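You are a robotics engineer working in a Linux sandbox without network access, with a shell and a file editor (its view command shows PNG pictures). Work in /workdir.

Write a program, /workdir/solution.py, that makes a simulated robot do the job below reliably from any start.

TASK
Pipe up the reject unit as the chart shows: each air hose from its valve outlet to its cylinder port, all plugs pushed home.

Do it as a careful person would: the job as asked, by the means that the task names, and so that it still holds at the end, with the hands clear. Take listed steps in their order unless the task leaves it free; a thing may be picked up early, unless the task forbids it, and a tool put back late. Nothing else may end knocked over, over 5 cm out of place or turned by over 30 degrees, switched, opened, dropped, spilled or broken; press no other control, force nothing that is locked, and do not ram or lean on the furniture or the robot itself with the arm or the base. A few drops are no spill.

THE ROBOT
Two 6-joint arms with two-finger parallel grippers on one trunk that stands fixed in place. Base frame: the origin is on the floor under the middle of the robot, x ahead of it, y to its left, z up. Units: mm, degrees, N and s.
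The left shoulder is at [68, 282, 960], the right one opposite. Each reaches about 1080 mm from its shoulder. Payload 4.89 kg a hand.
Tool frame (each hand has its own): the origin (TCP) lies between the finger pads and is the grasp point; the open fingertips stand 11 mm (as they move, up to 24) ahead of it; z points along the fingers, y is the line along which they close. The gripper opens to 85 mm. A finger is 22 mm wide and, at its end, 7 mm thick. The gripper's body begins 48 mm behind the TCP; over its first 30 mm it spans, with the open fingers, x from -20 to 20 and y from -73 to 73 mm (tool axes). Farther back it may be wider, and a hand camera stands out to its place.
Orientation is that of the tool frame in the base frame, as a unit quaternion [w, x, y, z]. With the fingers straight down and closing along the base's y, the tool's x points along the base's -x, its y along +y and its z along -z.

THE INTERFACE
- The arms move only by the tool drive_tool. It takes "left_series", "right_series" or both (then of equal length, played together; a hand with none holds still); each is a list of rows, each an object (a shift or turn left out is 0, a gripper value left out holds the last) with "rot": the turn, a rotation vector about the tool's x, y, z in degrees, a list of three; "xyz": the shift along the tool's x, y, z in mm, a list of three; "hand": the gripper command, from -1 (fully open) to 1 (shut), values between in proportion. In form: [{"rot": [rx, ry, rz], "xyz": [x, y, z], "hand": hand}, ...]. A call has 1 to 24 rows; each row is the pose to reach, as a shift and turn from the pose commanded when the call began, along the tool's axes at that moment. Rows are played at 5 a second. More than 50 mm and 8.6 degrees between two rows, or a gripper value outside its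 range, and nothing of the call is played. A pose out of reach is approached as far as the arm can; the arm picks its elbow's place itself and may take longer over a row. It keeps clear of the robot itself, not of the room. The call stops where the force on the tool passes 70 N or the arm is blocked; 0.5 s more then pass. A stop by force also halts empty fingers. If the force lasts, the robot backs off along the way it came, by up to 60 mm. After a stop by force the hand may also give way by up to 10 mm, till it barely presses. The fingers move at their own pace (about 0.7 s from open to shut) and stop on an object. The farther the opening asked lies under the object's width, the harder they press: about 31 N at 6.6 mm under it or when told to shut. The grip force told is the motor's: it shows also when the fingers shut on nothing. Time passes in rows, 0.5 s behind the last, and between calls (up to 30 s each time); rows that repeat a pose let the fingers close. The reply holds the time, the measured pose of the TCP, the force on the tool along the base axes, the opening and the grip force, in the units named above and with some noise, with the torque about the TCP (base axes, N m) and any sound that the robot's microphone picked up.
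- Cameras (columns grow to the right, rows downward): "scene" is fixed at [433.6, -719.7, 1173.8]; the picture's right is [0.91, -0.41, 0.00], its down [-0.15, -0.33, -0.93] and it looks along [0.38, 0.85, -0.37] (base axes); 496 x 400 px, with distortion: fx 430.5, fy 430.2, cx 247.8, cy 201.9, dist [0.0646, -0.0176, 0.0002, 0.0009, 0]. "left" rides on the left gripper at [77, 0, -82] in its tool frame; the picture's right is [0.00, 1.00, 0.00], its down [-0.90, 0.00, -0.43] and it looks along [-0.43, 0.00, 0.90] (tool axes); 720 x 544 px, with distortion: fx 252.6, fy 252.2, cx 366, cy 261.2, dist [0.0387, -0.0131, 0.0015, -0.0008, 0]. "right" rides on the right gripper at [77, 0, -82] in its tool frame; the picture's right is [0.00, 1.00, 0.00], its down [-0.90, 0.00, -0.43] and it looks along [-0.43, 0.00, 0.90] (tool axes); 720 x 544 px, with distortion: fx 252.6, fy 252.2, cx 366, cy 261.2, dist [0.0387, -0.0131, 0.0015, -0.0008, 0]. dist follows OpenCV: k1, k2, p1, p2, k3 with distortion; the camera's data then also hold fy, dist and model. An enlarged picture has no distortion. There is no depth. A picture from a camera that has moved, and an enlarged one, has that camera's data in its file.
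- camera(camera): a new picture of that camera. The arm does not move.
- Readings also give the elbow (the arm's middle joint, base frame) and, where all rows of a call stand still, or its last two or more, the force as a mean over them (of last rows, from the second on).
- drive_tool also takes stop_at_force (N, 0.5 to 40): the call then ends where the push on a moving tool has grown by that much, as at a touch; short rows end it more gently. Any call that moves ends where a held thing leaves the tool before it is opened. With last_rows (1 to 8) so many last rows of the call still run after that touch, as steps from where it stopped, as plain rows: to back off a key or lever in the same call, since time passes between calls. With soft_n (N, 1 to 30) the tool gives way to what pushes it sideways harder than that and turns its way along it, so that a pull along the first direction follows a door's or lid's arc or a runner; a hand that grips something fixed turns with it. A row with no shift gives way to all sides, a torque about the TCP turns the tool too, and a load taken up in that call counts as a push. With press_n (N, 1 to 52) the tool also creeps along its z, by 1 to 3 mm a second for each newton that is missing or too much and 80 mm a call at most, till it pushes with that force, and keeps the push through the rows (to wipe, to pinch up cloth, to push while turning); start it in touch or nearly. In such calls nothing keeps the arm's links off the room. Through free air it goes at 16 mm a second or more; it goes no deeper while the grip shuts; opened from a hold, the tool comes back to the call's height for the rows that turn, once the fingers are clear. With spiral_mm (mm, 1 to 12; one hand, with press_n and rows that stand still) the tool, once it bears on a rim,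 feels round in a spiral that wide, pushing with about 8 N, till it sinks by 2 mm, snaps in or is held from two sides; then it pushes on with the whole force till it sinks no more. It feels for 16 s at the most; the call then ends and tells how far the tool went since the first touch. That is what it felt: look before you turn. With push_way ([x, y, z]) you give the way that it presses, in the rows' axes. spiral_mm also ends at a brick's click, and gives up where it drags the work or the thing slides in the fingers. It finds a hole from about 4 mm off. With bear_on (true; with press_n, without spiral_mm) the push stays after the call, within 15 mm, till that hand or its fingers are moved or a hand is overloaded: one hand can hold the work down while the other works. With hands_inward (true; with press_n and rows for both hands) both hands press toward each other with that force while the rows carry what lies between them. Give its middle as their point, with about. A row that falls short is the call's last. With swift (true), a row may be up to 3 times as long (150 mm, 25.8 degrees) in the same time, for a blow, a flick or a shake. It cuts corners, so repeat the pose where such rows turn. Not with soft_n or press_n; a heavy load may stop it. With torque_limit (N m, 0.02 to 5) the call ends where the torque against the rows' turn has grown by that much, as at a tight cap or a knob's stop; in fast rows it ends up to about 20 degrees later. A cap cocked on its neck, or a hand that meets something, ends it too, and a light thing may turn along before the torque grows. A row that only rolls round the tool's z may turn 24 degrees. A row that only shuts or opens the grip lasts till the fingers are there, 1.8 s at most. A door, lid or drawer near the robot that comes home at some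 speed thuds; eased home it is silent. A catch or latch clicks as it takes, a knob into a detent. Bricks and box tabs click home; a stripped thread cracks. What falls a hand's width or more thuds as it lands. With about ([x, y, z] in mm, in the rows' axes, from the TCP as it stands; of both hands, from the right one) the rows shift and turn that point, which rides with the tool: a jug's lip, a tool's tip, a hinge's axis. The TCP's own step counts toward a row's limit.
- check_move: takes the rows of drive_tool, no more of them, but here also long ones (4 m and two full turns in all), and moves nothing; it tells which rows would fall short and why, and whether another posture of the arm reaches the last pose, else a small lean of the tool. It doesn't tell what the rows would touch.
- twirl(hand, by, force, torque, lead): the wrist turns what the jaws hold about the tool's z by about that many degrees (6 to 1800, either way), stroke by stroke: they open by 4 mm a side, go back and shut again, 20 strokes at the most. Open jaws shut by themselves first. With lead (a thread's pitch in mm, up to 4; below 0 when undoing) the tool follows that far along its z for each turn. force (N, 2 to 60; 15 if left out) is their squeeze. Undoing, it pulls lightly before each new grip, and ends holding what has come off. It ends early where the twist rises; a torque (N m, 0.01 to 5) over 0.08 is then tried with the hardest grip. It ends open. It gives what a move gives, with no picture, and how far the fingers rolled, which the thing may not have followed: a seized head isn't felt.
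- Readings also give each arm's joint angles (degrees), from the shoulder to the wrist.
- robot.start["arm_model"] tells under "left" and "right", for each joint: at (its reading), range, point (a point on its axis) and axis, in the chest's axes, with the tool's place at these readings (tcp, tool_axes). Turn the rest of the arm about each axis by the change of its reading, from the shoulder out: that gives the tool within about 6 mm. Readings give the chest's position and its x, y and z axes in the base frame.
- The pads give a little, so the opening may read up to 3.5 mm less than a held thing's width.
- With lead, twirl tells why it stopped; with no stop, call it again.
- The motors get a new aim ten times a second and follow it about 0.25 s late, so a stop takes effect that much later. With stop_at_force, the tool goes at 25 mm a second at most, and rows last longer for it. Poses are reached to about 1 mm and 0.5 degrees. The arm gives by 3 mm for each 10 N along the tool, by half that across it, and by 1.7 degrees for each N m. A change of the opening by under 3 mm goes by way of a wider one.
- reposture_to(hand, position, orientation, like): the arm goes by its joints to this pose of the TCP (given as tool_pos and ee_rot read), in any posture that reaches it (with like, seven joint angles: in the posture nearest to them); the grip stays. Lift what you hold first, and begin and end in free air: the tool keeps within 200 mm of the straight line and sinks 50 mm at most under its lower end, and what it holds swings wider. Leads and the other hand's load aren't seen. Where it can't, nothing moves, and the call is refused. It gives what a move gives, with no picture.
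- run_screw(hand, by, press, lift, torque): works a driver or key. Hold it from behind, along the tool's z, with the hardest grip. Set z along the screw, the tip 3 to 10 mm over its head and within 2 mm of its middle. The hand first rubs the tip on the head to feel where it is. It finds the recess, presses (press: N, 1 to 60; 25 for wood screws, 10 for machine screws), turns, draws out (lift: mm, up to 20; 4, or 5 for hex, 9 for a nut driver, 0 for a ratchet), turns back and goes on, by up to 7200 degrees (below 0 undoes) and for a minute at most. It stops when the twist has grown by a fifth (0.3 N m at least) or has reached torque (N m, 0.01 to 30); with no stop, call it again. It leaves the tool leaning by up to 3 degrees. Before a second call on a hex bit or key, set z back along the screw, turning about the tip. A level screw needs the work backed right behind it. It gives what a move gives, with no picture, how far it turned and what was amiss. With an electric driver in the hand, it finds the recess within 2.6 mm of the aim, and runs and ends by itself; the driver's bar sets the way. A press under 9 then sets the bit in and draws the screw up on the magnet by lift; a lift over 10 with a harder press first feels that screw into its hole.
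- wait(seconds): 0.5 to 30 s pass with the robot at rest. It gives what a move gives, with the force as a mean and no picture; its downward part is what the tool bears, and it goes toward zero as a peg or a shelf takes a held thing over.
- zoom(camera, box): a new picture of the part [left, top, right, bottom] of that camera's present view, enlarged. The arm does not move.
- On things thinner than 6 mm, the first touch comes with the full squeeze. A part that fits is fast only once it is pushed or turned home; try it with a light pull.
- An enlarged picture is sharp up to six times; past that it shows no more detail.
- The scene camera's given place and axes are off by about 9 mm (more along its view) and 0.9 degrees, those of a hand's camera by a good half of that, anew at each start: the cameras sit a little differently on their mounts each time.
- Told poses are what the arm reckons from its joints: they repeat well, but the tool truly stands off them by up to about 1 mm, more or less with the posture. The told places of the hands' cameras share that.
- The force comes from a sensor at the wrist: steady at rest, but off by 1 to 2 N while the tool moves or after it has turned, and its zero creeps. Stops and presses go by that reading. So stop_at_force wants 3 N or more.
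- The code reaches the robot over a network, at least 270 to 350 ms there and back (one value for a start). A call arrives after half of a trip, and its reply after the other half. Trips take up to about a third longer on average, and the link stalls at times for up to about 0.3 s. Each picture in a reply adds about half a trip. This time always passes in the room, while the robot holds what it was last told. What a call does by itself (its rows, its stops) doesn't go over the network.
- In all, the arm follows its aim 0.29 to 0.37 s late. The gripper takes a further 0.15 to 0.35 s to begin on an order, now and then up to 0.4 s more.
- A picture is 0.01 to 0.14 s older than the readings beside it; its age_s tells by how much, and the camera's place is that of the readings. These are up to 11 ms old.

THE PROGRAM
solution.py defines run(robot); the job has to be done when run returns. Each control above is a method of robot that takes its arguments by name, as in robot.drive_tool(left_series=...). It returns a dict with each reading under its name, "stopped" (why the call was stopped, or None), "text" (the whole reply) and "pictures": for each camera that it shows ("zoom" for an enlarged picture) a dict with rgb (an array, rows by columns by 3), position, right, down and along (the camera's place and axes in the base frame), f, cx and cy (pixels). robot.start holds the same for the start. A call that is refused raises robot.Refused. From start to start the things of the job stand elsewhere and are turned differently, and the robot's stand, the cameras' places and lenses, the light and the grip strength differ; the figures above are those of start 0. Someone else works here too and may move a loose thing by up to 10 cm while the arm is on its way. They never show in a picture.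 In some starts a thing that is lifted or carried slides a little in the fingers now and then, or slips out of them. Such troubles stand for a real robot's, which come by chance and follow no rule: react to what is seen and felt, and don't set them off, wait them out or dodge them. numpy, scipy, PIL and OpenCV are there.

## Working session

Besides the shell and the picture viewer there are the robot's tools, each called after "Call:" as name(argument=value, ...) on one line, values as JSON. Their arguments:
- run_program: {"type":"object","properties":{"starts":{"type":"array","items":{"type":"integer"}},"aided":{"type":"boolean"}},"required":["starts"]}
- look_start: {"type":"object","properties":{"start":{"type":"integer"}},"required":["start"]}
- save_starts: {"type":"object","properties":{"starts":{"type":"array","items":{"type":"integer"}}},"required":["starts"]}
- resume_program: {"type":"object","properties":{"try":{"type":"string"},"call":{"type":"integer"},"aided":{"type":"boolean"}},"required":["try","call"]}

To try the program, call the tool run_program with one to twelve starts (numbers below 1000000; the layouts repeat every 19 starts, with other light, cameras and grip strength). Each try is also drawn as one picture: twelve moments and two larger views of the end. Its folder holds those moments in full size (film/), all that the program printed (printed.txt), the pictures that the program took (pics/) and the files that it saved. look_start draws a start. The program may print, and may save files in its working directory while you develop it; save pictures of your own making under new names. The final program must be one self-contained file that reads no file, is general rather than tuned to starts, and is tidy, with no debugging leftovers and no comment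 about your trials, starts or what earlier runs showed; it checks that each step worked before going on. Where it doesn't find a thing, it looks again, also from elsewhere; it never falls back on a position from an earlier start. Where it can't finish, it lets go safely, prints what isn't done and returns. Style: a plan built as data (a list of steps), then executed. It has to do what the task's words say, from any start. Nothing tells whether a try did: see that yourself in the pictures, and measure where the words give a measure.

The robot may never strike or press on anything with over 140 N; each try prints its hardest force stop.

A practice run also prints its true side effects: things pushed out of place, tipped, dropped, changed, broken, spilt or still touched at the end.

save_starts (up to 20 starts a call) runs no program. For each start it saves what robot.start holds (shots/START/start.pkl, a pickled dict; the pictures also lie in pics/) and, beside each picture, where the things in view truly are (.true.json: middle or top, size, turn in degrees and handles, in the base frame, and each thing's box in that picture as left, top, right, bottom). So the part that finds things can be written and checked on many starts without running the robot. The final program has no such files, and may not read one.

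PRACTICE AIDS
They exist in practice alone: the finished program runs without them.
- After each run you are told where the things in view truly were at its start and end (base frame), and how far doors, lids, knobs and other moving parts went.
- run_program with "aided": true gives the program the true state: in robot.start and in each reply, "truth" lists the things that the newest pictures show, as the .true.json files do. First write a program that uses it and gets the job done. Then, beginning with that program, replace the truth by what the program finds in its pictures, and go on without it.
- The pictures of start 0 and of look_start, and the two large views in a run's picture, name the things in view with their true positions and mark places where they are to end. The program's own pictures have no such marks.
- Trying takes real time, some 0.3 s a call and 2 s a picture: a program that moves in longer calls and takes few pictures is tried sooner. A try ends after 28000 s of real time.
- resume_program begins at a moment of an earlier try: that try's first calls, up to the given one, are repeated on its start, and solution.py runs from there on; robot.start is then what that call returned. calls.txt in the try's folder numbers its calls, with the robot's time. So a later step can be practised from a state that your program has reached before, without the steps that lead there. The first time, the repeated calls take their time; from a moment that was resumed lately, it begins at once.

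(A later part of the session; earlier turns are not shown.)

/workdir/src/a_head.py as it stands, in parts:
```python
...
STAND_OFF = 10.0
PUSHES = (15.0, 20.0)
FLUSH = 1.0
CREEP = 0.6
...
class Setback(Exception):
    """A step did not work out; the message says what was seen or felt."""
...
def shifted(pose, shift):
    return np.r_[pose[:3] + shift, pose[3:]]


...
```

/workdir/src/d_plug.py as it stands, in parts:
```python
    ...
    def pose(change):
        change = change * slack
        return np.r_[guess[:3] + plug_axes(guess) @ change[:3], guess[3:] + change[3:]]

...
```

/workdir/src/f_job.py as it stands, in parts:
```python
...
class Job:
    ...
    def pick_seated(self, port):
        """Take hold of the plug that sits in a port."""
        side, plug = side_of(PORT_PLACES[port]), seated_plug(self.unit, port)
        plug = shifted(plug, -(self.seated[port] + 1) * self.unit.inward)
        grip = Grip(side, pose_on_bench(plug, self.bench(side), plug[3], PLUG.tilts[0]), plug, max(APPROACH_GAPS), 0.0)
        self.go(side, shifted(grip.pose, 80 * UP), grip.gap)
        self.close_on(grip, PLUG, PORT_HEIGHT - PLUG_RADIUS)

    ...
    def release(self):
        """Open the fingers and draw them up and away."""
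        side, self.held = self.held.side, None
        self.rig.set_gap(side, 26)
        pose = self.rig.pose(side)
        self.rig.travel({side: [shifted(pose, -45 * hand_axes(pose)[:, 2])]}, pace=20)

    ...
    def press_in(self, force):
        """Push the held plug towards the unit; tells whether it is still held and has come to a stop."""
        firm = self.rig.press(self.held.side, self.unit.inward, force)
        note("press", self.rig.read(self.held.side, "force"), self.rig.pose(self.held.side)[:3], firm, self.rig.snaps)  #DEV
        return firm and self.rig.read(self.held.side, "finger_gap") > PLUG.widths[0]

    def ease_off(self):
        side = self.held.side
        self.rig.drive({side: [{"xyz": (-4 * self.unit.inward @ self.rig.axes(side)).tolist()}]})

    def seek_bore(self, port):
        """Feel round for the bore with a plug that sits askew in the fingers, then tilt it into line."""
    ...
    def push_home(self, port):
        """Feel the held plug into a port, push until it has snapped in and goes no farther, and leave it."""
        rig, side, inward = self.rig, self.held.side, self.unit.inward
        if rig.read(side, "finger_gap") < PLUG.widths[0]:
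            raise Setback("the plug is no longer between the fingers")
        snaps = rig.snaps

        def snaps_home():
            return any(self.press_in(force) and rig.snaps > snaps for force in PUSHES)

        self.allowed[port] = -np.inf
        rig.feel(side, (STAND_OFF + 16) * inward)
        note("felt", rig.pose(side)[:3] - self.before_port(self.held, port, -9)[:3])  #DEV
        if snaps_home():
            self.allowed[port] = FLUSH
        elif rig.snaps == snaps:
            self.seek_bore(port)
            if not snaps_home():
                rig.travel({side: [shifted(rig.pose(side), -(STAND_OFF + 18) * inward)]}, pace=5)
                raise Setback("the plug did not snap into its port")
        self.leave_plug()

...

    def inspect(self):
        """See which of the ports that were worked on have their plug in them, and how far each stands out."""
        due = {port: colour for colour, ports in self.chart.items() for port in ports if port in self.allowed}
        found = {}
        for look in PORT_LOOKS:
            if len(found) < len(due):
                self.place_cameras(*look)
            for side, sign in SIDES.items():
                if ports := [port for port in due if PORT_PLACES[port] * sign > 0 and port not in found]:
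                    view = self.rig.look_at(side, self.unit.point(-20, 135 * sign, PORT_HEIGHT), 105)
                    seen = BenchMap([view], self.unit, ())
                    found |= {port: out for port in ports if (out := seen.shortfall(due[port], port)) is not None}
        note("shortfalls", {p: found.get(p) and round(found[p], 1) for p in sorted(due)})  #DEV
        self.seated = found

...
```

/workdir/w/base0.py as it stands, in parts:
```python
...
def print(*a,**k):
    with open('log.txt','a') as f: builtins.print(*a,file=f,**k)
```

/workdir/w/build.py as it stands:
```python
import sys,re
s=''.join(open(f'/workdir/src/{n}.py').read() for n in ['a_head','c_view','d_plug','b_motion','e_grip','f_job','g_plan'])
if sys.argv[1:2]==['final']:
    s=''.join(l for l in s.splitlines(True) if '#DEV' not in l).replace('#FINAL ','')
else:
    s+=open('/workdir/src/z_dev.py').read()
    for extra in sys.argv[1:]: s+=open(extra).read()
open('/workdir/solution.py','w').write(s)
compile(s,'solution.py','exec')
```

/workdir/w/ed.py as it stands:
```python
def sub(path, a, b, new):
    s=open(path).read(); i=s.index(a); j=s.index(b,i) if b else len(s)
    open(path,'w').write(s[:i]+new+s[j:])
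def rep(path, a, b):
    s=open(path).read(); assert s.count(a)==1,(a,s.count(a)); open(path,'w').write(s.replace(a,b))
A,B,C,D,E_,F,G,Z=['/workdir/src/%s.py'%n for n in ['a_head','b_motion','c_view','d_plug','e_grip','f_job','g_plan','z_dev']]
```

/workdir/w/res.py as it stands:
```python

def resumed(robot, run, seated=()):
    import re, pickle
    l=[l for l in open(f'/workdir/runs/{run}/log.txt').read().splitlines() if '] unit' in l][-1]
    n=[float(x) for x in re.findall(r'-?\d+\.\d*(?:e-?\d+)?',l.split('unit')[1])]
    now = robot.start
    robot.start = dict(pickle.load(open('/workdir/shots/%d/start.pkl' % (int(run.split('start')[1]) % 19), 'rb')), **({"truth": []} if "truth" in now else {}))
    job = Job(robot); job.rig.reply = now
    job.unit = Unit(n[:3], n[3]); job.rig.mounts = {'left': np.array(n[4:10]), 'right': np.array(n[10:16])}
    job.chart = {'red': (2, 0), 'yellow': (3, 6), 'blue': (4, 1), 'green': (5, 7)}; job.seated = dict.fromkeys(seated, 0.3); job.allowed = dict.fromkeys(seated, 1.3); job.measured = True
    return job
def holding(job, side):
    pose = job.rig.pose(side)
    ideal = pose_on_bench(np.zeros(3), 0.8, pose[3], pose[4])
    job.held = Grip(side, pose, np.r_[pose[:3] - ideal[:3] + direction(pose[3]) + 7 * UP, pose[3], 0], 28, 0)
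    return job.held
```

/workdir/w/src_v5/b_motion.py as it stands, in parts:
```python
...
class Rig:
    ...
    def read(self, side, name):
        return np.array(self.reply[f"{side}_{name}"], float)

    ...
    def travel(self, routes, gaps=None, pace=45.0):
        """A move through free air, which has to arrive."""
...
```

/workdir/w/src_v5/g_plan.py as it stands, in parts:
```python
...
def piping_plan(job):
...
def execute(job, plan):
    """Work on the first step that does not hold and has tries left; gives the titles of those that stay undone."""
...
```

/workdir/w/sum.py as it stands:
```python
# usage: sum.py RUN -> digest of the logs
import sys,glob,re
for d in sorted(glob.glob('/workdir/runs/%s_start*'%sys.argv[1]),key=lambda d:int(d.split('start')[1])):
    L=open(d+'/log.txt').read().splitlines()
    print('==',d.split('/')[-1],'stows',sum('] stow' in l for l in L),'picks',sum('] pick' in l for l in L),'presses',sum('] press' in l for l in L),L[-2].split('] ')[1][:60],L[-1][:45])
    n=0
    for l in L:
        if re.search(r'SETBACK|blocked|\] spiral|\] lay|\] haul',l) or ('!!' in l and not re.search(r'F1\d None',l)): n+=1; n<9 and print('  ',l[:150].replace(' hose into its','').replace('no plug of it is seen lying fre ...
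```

Call:
run_program(starts=[1010,1012,1013,1015,1017,1019,1020,1021,1022,1023,1024,1025])

```text
start 1010: the program ran to its end; ended at 757 s after 285 calls; force stops 0; side effects: none; picture: runs/039_start1010/film.png
truly, at the start (base frame, mm): red air hose middle [795.0, 238.0, 743.0]; red hose plug middle [745.0, 145.0, 747.0], turned 145.0 degrees; red hose plug middle [780.0, 120.0, 747.0], turned 145.0 degrees; yellow air hose middle [694.0, 176.0, 743.0]; yellow hose plug middle [640.0, 73.0, 747.0], turned 163.0 degrees; yellow hose plug middle [682.0, 60.0, 747.0], turned 163.0 degrees; blue air hose middle [702.0, -214.0, 743.0]; blue hose plug middle [719.0, -99.0, 747.0], turned -19.0 degrees; blue hose plug middle [760.0, -113.0, 747.0], turned -19.0 degrees; green air hose middle [722.0, -339.0, 743.0]; green hose plug middle [648.0, -249.0, 747.0], turned 28.0 degrees; green hose plug middle [687.0, -228.0, 747.0], turned 29.0 degrees
truly, at the end (base frame, mm): red air hose middle [699.0, 136.0, 765.0]; red hose plug middle [800.0, 75.0, 788.0], turned -90.0 degrees; red hose plug middle [800.0, 240.0, 788.0], turned -90.0 degrees; yellow air hose middle [712.0, -65.0, 766.0]; yellow hose plug middle [800.0, 25.0, 788.0], turned -90.0 degrees; yellow hose plug middle [800.0, -160.0, 788.0], turned -90.0 degrees; blue air hose middle [717.0, 68.0, 768.0]; blue hose plug middle [800.0, 160.0, 788.0], turned 90.0 degrees; blue hose plug middle [800.0, -25.0, 788.0], turned -91.0 degrees; green air hose middle [697.0, -163.0, 770.0]; green hose plug middle [800.0, -240.0, 788.0], turned 90.0 degrees; green hose plug middle [800.0, -75.0, 788.0], turned -89.0 degrees
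Done: all hoses are connected and all plugs are home.

start 1012: the program ran to its end; ended at 844 s after 311 calls; force stops 0; side effects: none; picture: runs/039_start1012/film.png
truly, at the start (base frame, mm): red air hose middle [677.0, 75.0, 744.0]; red hose plug middle [623.0, -27.0, 747.0], turned 165.0 degrees; red hose plug middle [664.0, -41.0, 747.0], turned 162.0 degrees; yellow air hose middle [699.0, 137.0, 743.0]; yellow hose plug middle [670.0, 27.0, 747.0], turned 176.0 degrees; yellow hose plug middle [709.0, 20.0, 747.0], turned 172.0 degrees; blue air hose middle [711.0, -244.0, 743.0]; blue hose plug middle [630.0, -160.0, 747.0], turned 35.0 degrees; blue hose plug middle [667.0, -136.0, 747.0], turned 32.0 degrees; green air hose middle [746.0, -368.0, 744.0]; green hose plug middle [671.0, -274.0, 747.0], turned 30.0 degrees; green hose plug middle [727.0, -254.0, 747.0], turned 21.0 degrees
truly, at the end (base frame, mm): red air hose middle [695.0, 57.0, 764.0]; red hose plug middle [800.0, -25.0, 788.0], turned -90.0 degrees; red hose plug middle [800.0, 140.0, 788.0], turned -90.0 degrees; yellow air hose middle [708.0, -166.0, 772.0]; yellow hose plug middle [800.0, -75.0, 787.0], turned -89.0 degrees; yellow hose plug middle [800.0, -260.0, 789.0], turned -90.0 degrees; blue air hose middle [714.0, -33.0, 764.0]; blue hose plug middle [800.0, -125.0, 788.0], turned -90.0 degrees; blue hose plug middle [800.0, 60.0, 788.0], turned -89.0 degrees; green air hose middle [695.0, -260.0, 779.0]; green hose plug middle [800.0, -340.0, 788.0], turned 89.0 degrees; green hose plug middle [800.0, -175.0, 789.0], turned -90.0 degrees
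Done: all hoses are connected and all plugs are home.

start 1013: the program ran to its end; ended at 785 s after 283 calls; force stops 0; side effects: none; picture: runs/039_start1013/film.png
truly, at the start (base frame, mm): red air hose middle [827.0, 194.0, 743.0]; red hose plug middle [790.0, 83.0, 747.0], turned 173.0 degrees; red hose plug middle [834.0, 78.0, 747.0], turned 173.0 degrees; yellow air hose middle [733.0, 312.0, 743.0]; yellow hose plug middle [680.0, 208.0, 747.0], turned 164.0 degrees; yellow hose plug middle [722.0, 196.0, 747.0], turned 164.0 degrees; blue air hose middle [843.0, -184.0, 743.0]; blue hose plug middle [805.0, -74.0, 747.0], turned 8.0 degrees; blue hose plug middle [848.0, -67.0, 747.0], turned 8.0 degrees; green air hose middle [734.0, -286.0, 743.0]; green hose plug middle [707.0, -173.0, 747.0], turned 2.0 degrees; green hose plug middle [752.0, -172.0, 747.0], turned 2.0 degrees
truly, at the end (base frame, mm): red air hose middle [745.0, 155.0, 765.0]; red hose plug middle [850.0, 75.0, 788.0], turned -90.0 degrees; red hose plug middle [850.0, 240.0, 788.0], turned -90.0 degrees; yellow air hose middle [768.0, -67.0, 771.0]; yellow hose plug middle [850.0, -160.0, 788.0], turned 90.0 degrees; yellow hose plug middle [850.0, 25.0, 788.0], turned -90.0 degrees; blue air hose middle [763.0, 67.0, 765.0]; blue hose plug middle [850.0, -25.0, 788.0], turned -90.0 degrees; blue hose plug middle [850.0, 160.0, 788.0], turned -90.0 degrees; green air hose middle [746.0, -162.0, 773.0]; green hose plug middle [850.0, -240.0, 788.0], turned 90.0 degrees; green hose plug middle [850.0, -75.0, 788.0], turned -90.0 degrees
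Done: all hoses are connected and all plugs are home.

start 1015: the program ran to its end; ended at 782 s after 305 calls; force stops 0; side effects: none; picture: runs/039_start1015/film.png
truly, at the start (base frame, mm): red air hose middle [838.0, 294.0, 743.0]; red hose plug middle [797.0, 185.0, 747.0], turned 170.0 degrees; red hose plug middle [840.0, 177.0, 747.0], turned 170.0 degrees; yellow air hose middle [689.0, 308.0, 743.0]; yellow hose plug middle [682.0, 192.0, 747.0], turned -173.0 degrees; yellow hose plug middle [725.0, 197.0, 747.0], turned -173.0 degrees; blue air hose middle [801.0, -275.0, 743.0]; blue hose plug middle [764.0, -165.0, 747.0], turned 7.0 degrees; blue hose plug middle [808.0, -159.0, 747.0], turned 7.0 degrees; green air hose middle [724.0, -276.0, 743.0]; green hose plug middle [659.0, -180.0, 747.0], turned 23.0 degrees; green hose plug middle [700.0, -163.0, 747.0], turned 23.0 degrees
truly, at the end (base frame, mm): red air hose middle [745.0, 105.0, 763.0]; red hose plug middle [850.0, 25.0, 787.0], turned -90.0 degrees; red hose plug middle [850.0, 190.0, 788.0], turned -90.0 degrees; yellow air hose middle [762.0, -116.0, 766.0]; yellow hose plug middle [849.0, -25.0, 787.0], turned -90.0 degrees; yellow hose plug middle [850.0, -210.0, 788.0], turned -90.0 degrees; blue air hose middle [764.0, 17.0, 762.0]; blue hose plug middle [850.0, -75.0, 787.0], turned -90.0 degrees; blue hose plug middle [850.0, 110.0, 787.0], turned -90.0 degrees; green air hose middle [749.0, -212.0, 771.0]; green hose plug middle [849.0, -290.0, 787.0], turned 163.0 degrees; green hose plug middle [850.0, -125.0, 788.0], turned -90.0 degrees
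Done: all hoses are connected and all plugs are home.

start 1017: the program ran to its end; ended at 772 s after 283 calls; force stops 0; side effects: none; picture: runs/039_start1017/film.png
truly, at the start (base frame, mm): red air hose middle [759.0, 271.0, 743.0]; red hose plug middle [716.0, 163.0, 747.0], turned 169.0 degrees; red hose plug middle [759.0, 154.0, 747.0], turned 169.0 degrees; yellow air hose middle [581.0, 312.0, 742.0]; yellow hose plug middle [609.0, 199.0, 747.0], turned -154.0 degrees; yellow hose plug middle [649.0, 218.0, 747.0], turned -154.0 degrees; blue air hose middle [787.0, -192.0, 743.0]; blue hose plug middle [747.0, -83.0, 747.0], turned 9.0 degrees; blue hose plug middle [790.0, -76.0, 747.0], turned 9.0 degrees; green air hose middle [782.0, -312.0, 744.0]; green hose plug middle [754.0, -200.0, 747.0], turned 3.0 degrees; green hose plug middle [798.0, -197.0, 747.0], turned 3.0 degrees
truly, at the end (base frame, mm): red air hose middle [695.0, 155.0, 764.0]; red hose plug middle [800.0, 75.0, 788.0], turned -89.0 degrees; red hose plug middle [800.0, 240.0, 788.0], turned -90.0 degrees; yellow air hose middle [713.0, -66.0, 766.0]; yellow hose plug middle [800.0, 25.0, 788.0], turned -89.0 degrees; yellow hose plug middle [800.0, -160.0, 788.0], turned -90.0 degrees; blue air hose middle [714.0, 67.0, 764.0]; blue hose plug middle [800.0, -25.0, 788.0], turned -90.0 degrees; blue hose plug middle [800.0, 160.0, 789.0], turned -90.0 degrees; green air hose middle [708.0, -156.0, 768.0]; green hose plug middle [800.0, -240.0, 788.0], turned -90.0 degrees; green hose plug middle [800.0, -75.0, 788.0], turned -89.0 degrees
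Done: all hoses are connected and all plugs are home.

start 1019: the program ran to its end; ended at 813 s after 305 calls; force stops 0; side effects: none; picture: runs/039_start1019/film.png
truly, at the start (base frame, mm): red air hose middle [720.0, 203.0, 743.0]; red hose plug middle [654.0, 105.0, 747.0], turned -180.0 degrees; red hose plug middle [697.0, 105.0, 747.0], turned -180.0 degrees; yellow air hose middle [676.0, 328.0, 743.0]; yellow hose plug middle [657.0, 214.0, 747.0], turned -179.0 degrees; yellow hose plug middle [701.0, 215.0, 747.0], turned -179.0 degrees; blue air hose middle [721.0, -316.0, 744.0]; blue hose plug middle [721.0, -200.0, 747.0], turned -12.0 degrees; blue hose plug middle [765.0, -208.0, 747.0], turned -11.0 degrees; green air hose middle [686.0, -243.0, 743.0]; green hose plug middle [640.0, -137.0, 747.0], turned 12.0 degrees; green hose plug middle [683.0, -127.0, 747.0], turned 12.0 degrees
truly, at the end (base frame, mm): red air hose middle [697.0, 173.0, 764.0]; red hose plug middle [799.0, 75.0, 787.0], turned -90.0 degrees; red hose plug middle [799.0, 240.0, 787.0], turned -90.0 degrees; yellow air hose middle [718.0, -69.0, 768.0]; yellow hose plug middle [800.0, -160.0, 788.0], turned 87.0 degrees; yellow hose plug middle [799.0, 25.0, 787.0], turned -89.0 degrees; blue air hose middle [714.0, 66.0, 765.0]; blue hose plug middle [800.0, 160.0, 788.0], turned 90.0 degrees; blue hose plug middle [800.0, -25.0, 788.0], turned 90.0 degrees; green air hose middle [695.0, -153.0, 765.0]; green hose plug middle [800.0, -75.0, 788.0], turned -90.0 degrees; green hose plug middle [800.0, -240.0, 788.0], turned -90.0 degrees
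lay the hoses out beside the unit: the fingers came down on something 5 mm too soon
lay the hoses out beside the unit: the fingers came down on something 3 mm too soon
Done: all hoses are connected and all plugs are home.

start 1020: the program ran to its end; ended at 798 s after 299 calls; force stops 0; side effects: none; picture: runs/039_start1020/film.png
truly, at the start (base frame, mm): red air hose middle [768.0, 108.0, 743.0]; red hose plug middle [726.0, 0.0, 747.0], turned 170.0 degrees; red hose plug middle [769.0, -8.0, 747.0], turned 170.0 degrees; yellow air hose middle [605.0, 239.0, 743.0]; yellow hose plug middle [641.0, 128.0, 747.0], turned -151.0 degrees; yellow hose plug middle [679.0, 149.0, 747.0], turned -151.0 degrees; blue air hose middle [731.0, -275.0, 743.0]; blue hose plug middle [695.0, -164.0, 747.0], turned 7.0 degrees; blue hose plug middle [738.0, -159.0, 747.0], turned 7.0 degrees; green air hose middle [607.0, -339.0, 743.0]; green hose plug middle [613.0, -223.0, 747.0], turned -14.0 degrees; green hose plug middle [656.0, -234.0, 747.0], turned -14.0 degrees
truly, at the end (base frame, mm): red air hose middle [697.0, 64.0, 768.0]; red hose plug middle [800.0, 140.0, 788.0], turned 90.0 degrees; red hose plug middle [800.0, -25.0, 788.0], turned -90.0 degrees; yellow air hose middle [712.0, -167.0, 768.0]; yellow hose plug middle [800.0, -75.0, 788.0], turned -89.0 degrees; yellow hose plug middle [800.0, -260.0, 788.0], turned -90.0 degrees; blue air hose middle [713.0, -33.0, 764.0]; blue hose plug middle [800.0, -125.0, 788.0], turned -90.0 degrees; blue hose plug middle [800.0, 60.0, 788.0], turned -90.0 degrees; green air hose middle [696.0, -263.0, 774.0]; green hose plug middle [800.0, -340.0, 788.0], turned 90.0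 degrees; green hose plug middle [800.0, -175.0, 788.0], turned -90.0 degrees
Done: all hoses are connected and all plugs are home.

start 1021: the program ran to its end; ended at 894 s after 330 calls; force stops 0; side effects: none; picture: runs/039_start1021/film.png
truly, at the start (base frame, mm): red air hose middle [582.0, 187.0, 742.0]; red hose plug middle [606.0, 72.0, 747.0], turned -157.0 degrees; red hose plug middle [646.0, 90.0, 747.0], turned -157.0 degrees; yellow air hose middle [782.0, 236.0, 743.0]; yellow hose plug middle [733.0, 132.0, 747.0], turned 164.0 degrees; yellow hose plug middle [775.0, 118.0, 747.0], turned 164.0 degrees; blue air hose middle [630.0, -192.0, 744.0]; blue hose plug middle [644.0, -79.0, 747.0], turned -23.0 degrees; blue hose plug middle [688.0, -89.0, 747.0], turned -17.0 degrees; green air hose middle [601.0, -260.0, 745.0]; green hose plug middle [646.0, -154.0, 747.0], turned -34.0 degrees; green hose plug middle [685.0, -177.0, 747.0], turned -33.0 degrees
truly, at the end (base frame, mm): red air hose middle [695.0, 152.0, 766.0]; red hose plug middle [800.0, 75.0, 788.0], turned -90.0 degrees; red hose plug middle [800.0, 240.0, 788.0], turned -90.0 degrees; yellow air hose middle [717.0, -67.0, 773.0]; yellow hose plug middle [800.0, -160.0, 788.0], turned 90.0 degrees; yellow hose plug middle [800.0, 25.0, 788.0], turned -89.0 degrees; blue air hose middle [717.0, 70.0, 771.0]; blue hose plug middle [800.0, 160.0, 788.0], turned 90.0 degrees; blue hose plug middle [800.0, -25.0, 788.0], turned -90.0 degrees; green air hose middle [696.0, -160.0, 774.0]; green hose plug middle [800.0, -240.0, 788.0], turned 89.0 degrees; green hose plug middle [800.0, -75.0, 788.0], turned -90.0 degrees
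Done: all hoses are connected and all plugs are home.

start 1022: the program ran to its end; ended at 818 s after 300 calls; force stops 0; side effects: none; picture: runs/039_start1022/film.png
truly, at the start (base frame, mm): red air hose middle [775.0, 94.0, 743.0]; red hose plug middle [727.0, -11.0, 747.0], turned 166.0 degrees; red hose plug middle [769.0, -22.0, 747.0], turned 166.0 degrees; yellow air hose middle [666.0, 83.0, 743.0]; yellow hose plug middle [643.0, -31.0, 747.0], turned 180.0 degrees; yellow hose plug middle [687.0, -31.0, 747.0], turned 180.0 degrees; blue air hose middle [720.0, -284.0, 746.0]; blue hose plug middle [698.0, -166.0, 747.0], turned -16.0 degrees; blue hose plug middle [740.0, -178.0, 747.0], turned -16.0 degrees; green air hose middle [747.0, -363.0, 743.0]; green hose plug middle [685.0, -264.0, 747.0], turned 21.0 degrees; green hose plug middle [727.0, -248.0, 747.0], turned 21.0 degrees
truly, at the end (base frame, mm): red air hose middle [695.0, 56.0, 764.0]; red hose plug middle [800.0, -25.0, 788.0], turned -90.0 degrees; red hose plug middle [800.0, 140.0, 788.0], turned -90.0 degrees; yellow air hose middle [713.0, -164.0, 765.0]; yellow hose plug middle [800.0, -75.0, 788.0], turned -90.0 degrees; yellow hose plug middle [799.0, -260.0, 787.0], turned -90.0 degrees; blue air hose middle [722.0, -37.0, 768.0]; blue hose plug middle [800.0, 60.0, 788.0], turned -90.0 degrees; blue hose plug middle [800.0, -125.0, 788.0], turned -90.0 degrees; green air hose middle [695.0, -256.0, 764.0]; green hose plug middle [800.0, -175.0, 788.0], turned -90.0 degrees; green hose plug middle [800.0, -340.0, 788.0], turned -90.0 degrees
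Done: all hoses are connected and all plugs are home.

start 1023: the program ran to its end; ended at 822 s after 300 calls; force stops 0; side effects: none; picture: runs/039_start1023/film.png
truly, at the start (base frame, mm): red air hose middle [764.0, 129.0, 743.0]; red hose plug middle [688.0, 37.0, 747.0], turned 166.0 degrees; red hose plug middle [730.0, 26.0, 747.0], turned 166.0 degrees; yellow air hose middle [688.0, 262.0, 743.0]; yellow hose plug middle [712.0, 149.0, 747.0], turned -157.0 degrees; yellow hose plug middle [753.0, 166.0, 747.0], turned -157.0 degrees; blue air hose middle [777.0, -232.0, 743.0]; blue hose plug middle [782.0, -112.0, 747.0], turned -29.0 degrees; blue hose plug middle [820.0, -134.0, 747.0], turned -29.0 degrees; green air hose middle [723.0, -339.0, 743.0]; green hose plug middle [705.0, -224.0, 747.0], turned -2.0 degrees; green hose plug middle [750.0, -226.0, 747.0], turned -2.0 degrees
truly, at the end (base frame, mm): red air hose middle [748.0, 107.0, 771.0]; red hose plug middle [850.0, 190.0, 787.0], turned 89.0 degrees; red hose plug middle [850.0, 25.0, 788.0], turned -90.0 degrees; yellow air hose middle [764.0, -115.0, 765.0]; yellow hose plug middle [850.0, -25.0, 788.0], turned -90.0 degrees; yellow hose plug middle [850.0, -210.0, 788.0], turned -90.0 degrees; blue air hose middle [764.0, 20.0, 765.0]; blue hose plug middle [850.0, -75.0, 788.0], turned -90.0 degrees; blue hose plug middle [850.0, 110.0, 788.0], turned -90.0 degrees; green air hose middle [745.0, -204.0, 763.0]; green hose plug middle [850.0, -125.0, 787.0], turned -90.0 degrees; green hose plug middle [850.0, -290.0, 788.0], turned -90.0 degrees
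Done: all hoses are connected and all plugs are home.

start 1024: the program ran to its end; ended at 839 s after 306 calls; force stops 0; side effects: none; picture: runs/039_start1024/film.png
truly, at the start (base frame, mm): red air hose middle [802.0, 323.0, 743.0]; red hose plug middle [748.0, 221.0, 747.0], turned 160.0 degrees; red hose plug middle [788.0, 206.0, 747.0], turned 160.0 degrees; yellow air hose middle [645.0, 352.0, 743.0]; yellow hose plug middle [636.0, 236.0, 747.0], turned -173.0 degrees; yellow hose plug middle [680.0, 242.0, 747.0], turned -173.0 degrees; blue air hose middle [657.0, -191.0, 743.0]; blue hose plug middle [644.0, -75.0, 747.0], turned -5.0 degrees; blue hose plug middle [688.0, -78.0, 747.0], turned -5.0 degrees; green air hose middle [707.0, -257.0, 743.0]; green hose plug middle [701.0, -141.0, 747.0], turned -8.0 degrees; green hose plug middle [745.0, -147.0, 747.0], turned -8.0 degrees
truly, at the end (base frame, mm): red air hose middle [697.0, 164.0, 769.0]; red hose plug middle [800.0, 240.0, 788.0], turned 90.0 degrees; red hose plug middle [800.0, 75.0, 788.0], turned -90.0 degrees; yellow air hose middle [713.0, -66.0, 766.0]; yellow hose plug middle [800.0, 25.0, 788.0], turned -90.0 degrees; yellow hose plug middle [800.0, -160.0, 789.0], turned -90.0 degrees; blue air hose middle [713.0, 67.0, 766.0]; blue hose plug middle [800.0, -25.0, 788.0], turned -90.0 degrees; blue hose plug middle [800.0, 160.0, 789.0], turned -90.0 degrees; green air hose middle [695.0, -154.0, 765.0]; green hose plug middle [800.0, -75.0, 788.0], turned -90.0 degrees; green hose plug middle [800.0, -240.0, 789.0], turned -90.0 degrees
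Done: all hoses are connected and all plugs are home.

start 1025: the program ran to its end; ended at 764 s after 283 calls; force stops 0; side effects: none; picture: runs/039_start1025/film.png
truly, at the start (base frame, mm): red air hose middle [698.0, 174.0, 746.0]; red hose plug middle [742.0, 68.0, 747.0], turned -146.0 degrees; red hose plug middle [779.0, 93.0, 747.0], turned -146.0 degrees; yellow air hose middle [688.0, 278.0, 743.0]; yellow hose plug middle [637.0, 173.0, 747.0], turned 165.0 degrees; yellow hose plug middle [679.0, 162.0, 747.0], turned 165.0 degrees; blue air hose middle [629.0, -177.0, 743.0]; blue hose plug middle [648.0, -62.0, 747.0], turned -20.0 degrees; blue hose plug middle [689.0, -77.0, 747.0], turned -20.0 degrees; green air hose middle [782.0, -248.0, 743.0]; green hose plug middle [758.0, -135.0, 747.0], turned 1.0 degrees; green hose plug middle [802.0, -134.0, 747.0], turned 1.0 degrees
truly, at the end (base frame, mm): red air hose middle [696.0, 153.0, 762.0]; red hose plug middle [800.0, 75.0, 788.0], turned -90.0 degrees; red hose plug middle [800.0, 240.0, 788.0], turned -90.0 degrees; yellow air hose middle [719.0, -69.0, 770.0]; yellow hose plug middle [800.0, -160.0, 788.0], turned 91.0 degrees; yellow hose plug middle [800.0, 25.0, 788.0], turned -90.0 degrees; blue air hose middle [713.0, 67.0, 763.0]; blue hose plug middle [800.0, -25.0, 788.0], turned -90.0 degrees; blue hose plug middle [800.0, 160.0, 788.0], turned -90.0 degrees; green air hose middle [695.0, -154.0, 765.0]; green hose plug middle [800.0, -75.0, 788.0], turned -90.0 degrees; green hose plug middle [800.0, -240.0, 787.0], turned -90.0 degrees
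Done: all hoses are connected and all plugs are home.
```

```bash
cd /workdir; python3 w/sum.py 039
```

```text
== 039_start1010 stows 3 picks 8 presses 8 END [] [285 t757 p333] real 1277 cpu 47
== 039_start1012 stows 3 picks 9 presses 9 END [] [311 t844 p360] real 1419 cpu 55
   [191 t517 p228] lay [ -91.4 -154.9   43.3] -57.724355685422374
== 039_start1013 stows 3 picks 8 presses 8 END [] [283 t785 p332] real 1282 cpu 45
== 039_start1015 stows 3 picks 9 presses 8 END [] [305 t782 p355] real 1365 cpu 53
   [182 t464 p219] lay [ -91.  -155.6   43.5] -57.724355685422374
== 039_start1017 stows 3 picks 8 presses 8 END [] [283 t771 p331] real 1260 cpu 46
== 039_start1019 stows 3 picks 8 presses 9 END [] [305 t813 p353] real 1374 cpu 51
   [50 t112 p062] SETBACK lay the hoses out beside the unit the fingers came down on something 5 mm too soon
   [58 t128 p073] SETBACK lay the hoses out beside the unit the fingers came down on something 3 mm too soon
== 039_start1020 stows 3 picks 9 presses 8 END [] [299 t798 p347] real 1381 cpu 51
   [179 t477 p214] lay [ -91.1 -155.3   43. ] -57.724355685422374
== 039_start1021 stows 4 picks 9 presses 9 END [] [330 t894 p381] real 1563 cpu 55
   [102 t266 p130] blocked the fingers came down on something 5 mm too soon
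== 039_start1022 stows 3 picks 9 presses 8 END [] [300 t818 p349] real 1329 cpu 55
   [179 t492 p215] lay [ -90.7 -156.    43.3] -57.724355685422374
== 039_start1023 stows 3 picks 9 presses 8 END [] [300 t822 p350] real 1362 cpu 51
   [179 t490 p217] lay [ -91.  -155.5   43.7] -57.724355685422374
== 039_start1024 stows 4 picks 8 presses 8 END [] [306 t839 p356] real 1437 cpu 47
   [192 t518 p234] blocked -
== 039_start1025 stows 3 picks 8 presses 8 END [] [283 t764 p331] real 1317 cpu 46
```

```bash
cd /workdir; for d in runs/039_start*; do echo $d $(grep shortfalls $d/log.txt | tail -1 | cut -d' ' -f5-); done; grep -h "\] press" runs/039_start1019/log.txt | cut -c1-100; grep -h "!!" runs/039_start*/log.txt | grep -v "F1[0-9] None" | head; grep -h "touch" runs/039_start*/log.txt | awk '{print $NF}' | sort -n | sed -n '1p;$p'; ls runs/039_start1019/pics | grep "zoom.png" | head -6; ls runs/039_start1019/pics | grep "zoom.png" | tail -2
```

```text
runs/039_start1010 {0: (-0.1), 1: (-0.0), 2: (0.3), 3: (0.3), 4: (0.6), 5: (0.3), 6: (0.2), 7: (-0.1)}
runs/039_start1012 {0: (0.3), 1: (0.2), 2: (0.5), 3: (0.8), 4: (0.2), 5: (0.4), 6: (0.3), 7: (-0.5)}
runs/039_start1013 {0: (0.2), 1: (0.2), 2: (0.3), 3: (0.6), 4: (0.4), 5: (0.2), 6: (0.2), 7: (-0.2)}
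runs/039_start1015 {0: (0.7), 1: (0.8), 2: (0.9), 3: (0.9), 4: (0.9), 5: (0.3), 6: (0.3), 7: (-0.0)}
runs/039_start1017 {0: (0.3), 1: (0.5), 2: (0.8), 3: (0.9), 4: (0.4), 5: (0.2), 6: (0.5), 7: (-0.4)}
runs/039_start1019 {0: (0.3), 1: (0.1), 2: (0.6), 3: (0.8), 4: (0.5), 5: (0.3), 6: (0.3), 7: (-0.1)}
runs/039_start1020 {0: (0.4), 1: (0.3), 2: (0.4), 3: (0.5), 4: (0.4), 5: (0.1), 6: (0.3), 7: (-0.3)}
runs/039_start1021 {0: (0.1), 1: (0.2), 2: (0.9), 3: (0.9), 4: (0.5), 5: (0.2), 6: (0.4), 7: (-0.0)}
runs/039_start1022 {0: (0.0), 1: (0.2), 2: (0.2), 3: (0.4), 4: (0.7), 5: (0.3), 6: (0.7), 7: (-0.3)}
runs/039_start1023 {0: (0.4), 1: (0.3), 2: (0.7), 3: (0.7), 4: (0.6), 5: (0.2), 6: (0.1), 7: (-0.4)}
runs/039_start1024 {0: (0.4), 1: (0.3), 2: (0.7), 3: (0.5), 4: (0.5), 5: (0.2), 6: (0.6), 7: (-0.4)}
runs/039_start1025 {0: (0.2), 1: (0.1), 2: (0.6), 3: (0.4), 4: (0.5), 5: (0.3), 6: (0.3), 7: (-0.2)}
[130 t349 p148] press [-15.7  -3.6   2.4] [788.5 -25.1 807.8] True 1
[150 t397 p178] press [-15.8  -4.9   1.1] [788.8 160.  807.5] True 2
[178 t481 p201] press [-12.5   6.    4.5] [788.   25.5 807.5] True 3
[199 t533 p233] press [-13.4   5.5   3. ] [ 789.1 -159.2  808.5] True 4
[226 t616 p255] press [-12.5   2.2   3.8] [788.5  75.9 807.9] True 5
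[246 t661 p285] press [-11.7   3.5   3.7] [787.4 240.9 807.2] False 6
[247 t666 p285] press [-20.3   3.5   5.1] [787.9 241.  807.4] True 6
[274 t748 p307] press [-13.5  -3.1   3.8] [788.7 -75.1 806.7] True 7
[294 t794 p336] press [-16.   -2.6   1.5] [ 788.3 -240.4  807.3] True 8
22.2
44.3
002_zoom.png
003_zoom.png
017_zoom.png
018_zoom.png
021_zoom.png
028_zoom.png
352_zoom.png
353_zoom.png
```

```bash
cd /workdir; python3 - <<'E'
import cv2,numpy as np
d='runs/039_start1019/pics/'
I=[cv2.resize(cv2.imread(d+n+'_zoom.png'),(600,453)) for n in ['017','018','021','352','353']]
I.append(np.zeros_like(I[0]))
cv2.imwrite('w/m.png',np.vstack([np.hstack(I[:3]),np.hstack(I[3:])]))
E
```

```text
(no output)
```

View /workdir/w/m.png

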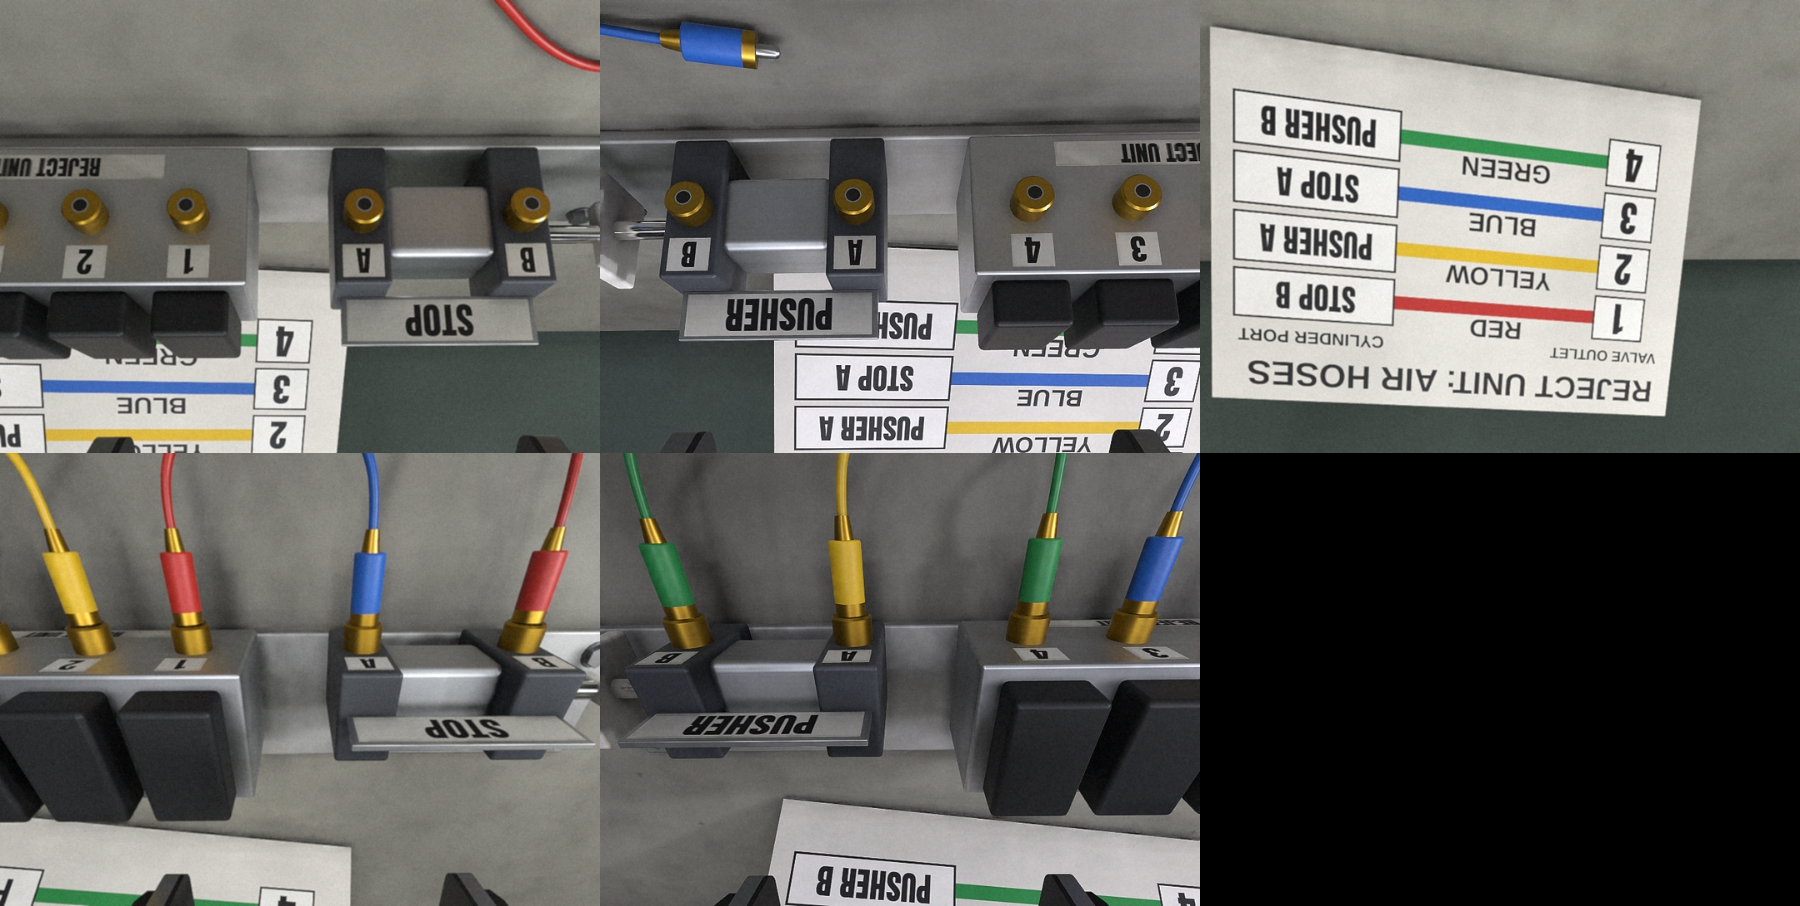

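```bash
cd /workdir; rm -rf w/src_v6; cp -r src w/src_v6; python3 - <<'E'
exec(open('w/ed.py').read())
sub(F,'        if snaps_home():\n','    def inspect(self','''        straight = snaps_home()
        if rig.snaps == snaps:
            self.seek_bore(port)
            if not snaps_home():
                rig.travel({side: [shifted(rig.pose(side), -(STAND_OFF + 18) * inward)]}, pace=5)
                raise Setback("the plug did not snap into its port")
        self.leave_plug(port, FLUSH if straight else -np.inf)

    def press_again(self, port):
        """Grip a plug anew that went in askew or seems to stand out, and push it to its stop."""
        self.pick_seated(port)
        if not any(self.press_in(force) for force in PUSHES):
            raise Setback("the plug did not come to a stop in its port")
        self.leave_plug(port, 2.5 * FLUSH)

    def leave_plug(self, port, limit):
        """Let go of a plug and look at it: if it stands out by less than `limit`, it is home until it creeps out."""
        self.ease_off()
        self.release()
        self.inspect()
        if self.seated.get(port, np.inf) < limit:
            self.allowed[port] = max(self.seated[port] + CREEP, FLUSH)

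''')
E
tail -2 runs/039_start1021/calls.txt
cat > w/x1.py <<'E'

def _run(robot):
    job = resumed(robot, '039_start1021', range(8)); job.room_made = True
    job.inspect()
    job.allowed = dict.fromkeys(range(8), -np.inf)
    print(execute(job, piping_plan(job)))
E
python3 w/build.py w/res.py w/x1.py
```

```text
329 889.1 s zoom
330 893.6 s drive_tool
```

Call:
resume_program(try="039_start1021", call=330, aided=true)

```text
start 1021: the program ran to its end; ended at 1107 s after 93 calls; force stops 0; side effects: none; picture: runs/040_start1021/film.png
truly, at the start (base frame, mm): red air hose middle [582.0, 187.0, 742.0]; red hose plug middle [606.0, 72.0, 747.0], turned -157.0 degrees; red hose plug middle [646.0, 90.0, 747.0], turned -157.0 degrees; yellow air hose middle [782.0, 236.0, 743.0]; yellow hose plug middle [733.0, 132.0, 747.0], turned 164.0 degrees; yellow hose plug middle [775.0, 118.0, 747.0], turned 164.0 degrees; blue air hose middle [630.0, -192.0, 744.0]; blue hose plug middle [644.0, -79.0, 747.0], turned -23.0 degrees; blue hose plug middle [688.0, -89.0, 747.0], turned -17.0 degrees; green air hose middle [601.0, -260.0, 745.0]; green hose plug middle [646.0, -154.0, 747.0], turned -34.0 degrees; green hose plug middle [685.0, -177.0, 747.0], turned -33.0 degrees
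truly, at the end (base frame, mm): red air hose middle [695.0, 153.0, 766.0]; red hose plug middle [800.0, 75.0, 788.0], turned -90.0 degrees; red hose plug middle [800.0, 240.0, 788.0], turned -90.0 degrees; yellow air hose middle [717.0, -68.0, 772.0]; yellow hose plug middle [800.0, -160.0, 788.0], turned 90.0 degrees; yellow hose plug middle [800.0, 25.0, 788.0], turned -90.0 degrees; blue air hose middle [718.0, 70.0, 771.0]; blue hose plug middle [800.0, 160.0, 788.0], turned 90.0 degrees; blue hose plug middle [800.0, -25.0, 788.0], turned -90.0 degrees; green air hose middle [696.0, -162.0, 772.0]; green hose plug middle [800.0, -240.0, 788.0], turned 90.0 degrees; green hose plug middle [800.0, -75.0, 788.0], turned -90.0 degrees
[]
```

```bash
cd /workdir; cut -c1-170 runs/040_start1021/log.txt | grep -v "F1[0-9] None"; grep -B6 -A3 "too soon" runs/039_start1019/log.txt runs/039_start1021/log.txt | cut -d/ -f3 | cut -c8-230 | grep -v "\] room\|edge"
```

```text
[4 t899 p387] shortfalls {0: (0.3), 1: (0.3), 2: (0.8), 3: (0.6), 4: (0.3), 5: (0.3), 6: (0.5), 7: (-0.1)}
[8 t911 p387] touch False -0.0 raised 41.0 gap 14.1 34.7
[9 t915 p387] press [-14.2   0.    1.6] [788.  -24.8 807.8] True 0
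[15 t924 p398] shortfalls {0: (0.4), 1: (0.3), 2: (1.0), 3: (0.9), 4: (0.5), 5: (0.2), 6: (0.7), 7: (-0.1)}
[19 t937 p398] touch False -0.3 raised 41.0 gap 14.1 35.0
[20 t941 p398] press [-17.    1.8   2.4] [787.1 159.7 807.5] True 0
[26 t950 p410] shortfalls {0: (0.3), 1: (0.3), 2: (1.0), 3: (0.9), 4: (0.5), 5: (0.1), 6: (0.7), 7: (-0.1)}
[30 t962 p410] touch False 0.4 raised 41.0 gap 14.1 34.9
[31 t967 p410] press [-16.9   2.9   2.3] [786.6  24.5 808. ] True 0
[37 t976 p421] shortfalls {0: (0.3), 1: (0.4), 2: (1.0), 3: (1.0), 4: (0.4), 5: (0.2), 6: (0.6), 7: (-0.1)}
[41 t988 p421] touch False -0.4 raised 41.0 gap 14.1 35.1
[42 t992 p421] press [-14.8  -0.7   1.3] [ 787.7 -160.1  807.4] True 0
[48 t1001 p433] shortfalls {0: (0.3), 1: (0.2), 2: (0.9), 3: (0.8), 4: (0.3), 5: (0.3), 6: (0.6), 7: (-0.1)}
[52 t1014 p433] touch False 0.3 raised 41.0 gap 14.1 34.6
[53 t1018 p433] press [-14.    2.9   2.3] [786.5  74.7 807.4] True 0
[59 t1026 p444] shortfalls {0: (0.1), 1: (0.1), 2: (0.9), 3: (0.9), 4: (0.4), 5: (0.2), 6: (0.6), 7: (0.1)}
[63 t1038 p444] touch False -0.3 raised 41.0 gap 14.1 34.4
[64 t1042 p444] press [-17.    1.3   2.1] [787.3 239.6 807.5] True 0
[70 t1051 p456] shortfalls {0: (0.3), 1: (0.1), 2: (0.8), 3: (0.8), 4: (0.5), 5: (0.2), 6: (0.7), 7: (-0.1)}
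[74 t1063 p456] touch False -0.0 raised 41.0 gap 14.1 34.2
[75 t1067 p456] press [-14.6   1.3   1.8] [787.7 -75.3 807.5] True 0
[81 t1076 p467] shortfalls {0: (0.4), 1: (0.1), 2: (0.7), 3: (0.9), 4: (0.4), 5: (0.2), 6: (0.5), 7: (-0.2)}
[85 t1089 p467] touch False 0.3 raised 41.0 gap 14.1 34.6
[86 t1093 p467] press [-15.5   1.8   1.6] [ 788.2 -240.   808. ] True 0
[92 t1101 p479] shortfalls {0: (0.3), 1: (0.3), 2: (0.8), 3: (0.7), 4: (0.5), 5: (0.3), 6: (0.5), 7: (-0.2)}
[93 t1107 p479] real 270 cpu 13
-[23 t32 p028] hose yellow left [-137.6  410.3] [-10.3   0. ] 28.0 32
-[28 t42 p028] touch True 1.7 raised 0.0 gap 3.2 36.0
-[28 t42 p028] stow yellow -138 290 [-115.  520.] 165 200
-[47 t105 p062] hose green right [ -99.4 -319.7] [35.  0.] 20.0 21
:[50 t112 p062] SETBACK lay the hoses out beside the unit the fingers came down on something 5 mm too soon
-[55 t121 p073] hose green right [ -99.2 -319.3] [37.3  0. ] 20.0 21
:[58 t128 p073] SETBACK lay the hoses out beside the unit the fingers came down on something 3 mm too soon
-[63 t137 p083] hose red left [-57.9 277.2] [6.9 0. ] 28.0 29
-[68 t147 p083] touch True 0.4 raised 0.0 gap 3.2 35.8

-[96 t248 p125] survey blue [([-153., -112.,  104.]), ([-120., -121.,  107.])] T
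-[97 t256 p125] !! F10 None None
-[99 t261 p128] !! F10 None None
-[100 t261 p130] pick right tilt 25.0 gap 28.0 merit 28.4 fill 0.96 top (659.5 -110.8 747.1 h103.4 p-0.0) both (659.4 -110.6 747.2 h103.6 p0.9)
-[101 t263 p130] !! F10 None None
-[102 t266 p130] !! F11 None stopped in row 10 (right hand): the force on the tool changed by as much as was asked; the commanded pose now lies on the row's line, as far along as the tool got
:[102 t266 p130] blocked the fingers came down on something 5 mm too soon
-[103 t271 p130] !! F10 None None
-[104 t271 p135] hose blue right [ -97.5 -308. ] [9.6 0. ] 28.0 30
-[105 t273 p135] !! F10 None None
```

```bash
cd /workdir; ls runs/039_start1021/pics | grep png | grep "^1[23]"| tr '\n' ' '; python3 - <<'E'
import cv2,numpy as np,glob
I=[cv2.resize(cv2.imread(glob.glob('runs/039_start%s*.png'%n)[0]),(600,453)) for n in ['1021/pics/128','1021/pics/130','1019/pics/062']]
cv2.imwrite('w/m.png',np.hstack(I))
E
```

```text
121_left.png 122_right.png 124_left.png 125_right.png 128_zoom.png 130_zoom.png 135_zoom.png 
```

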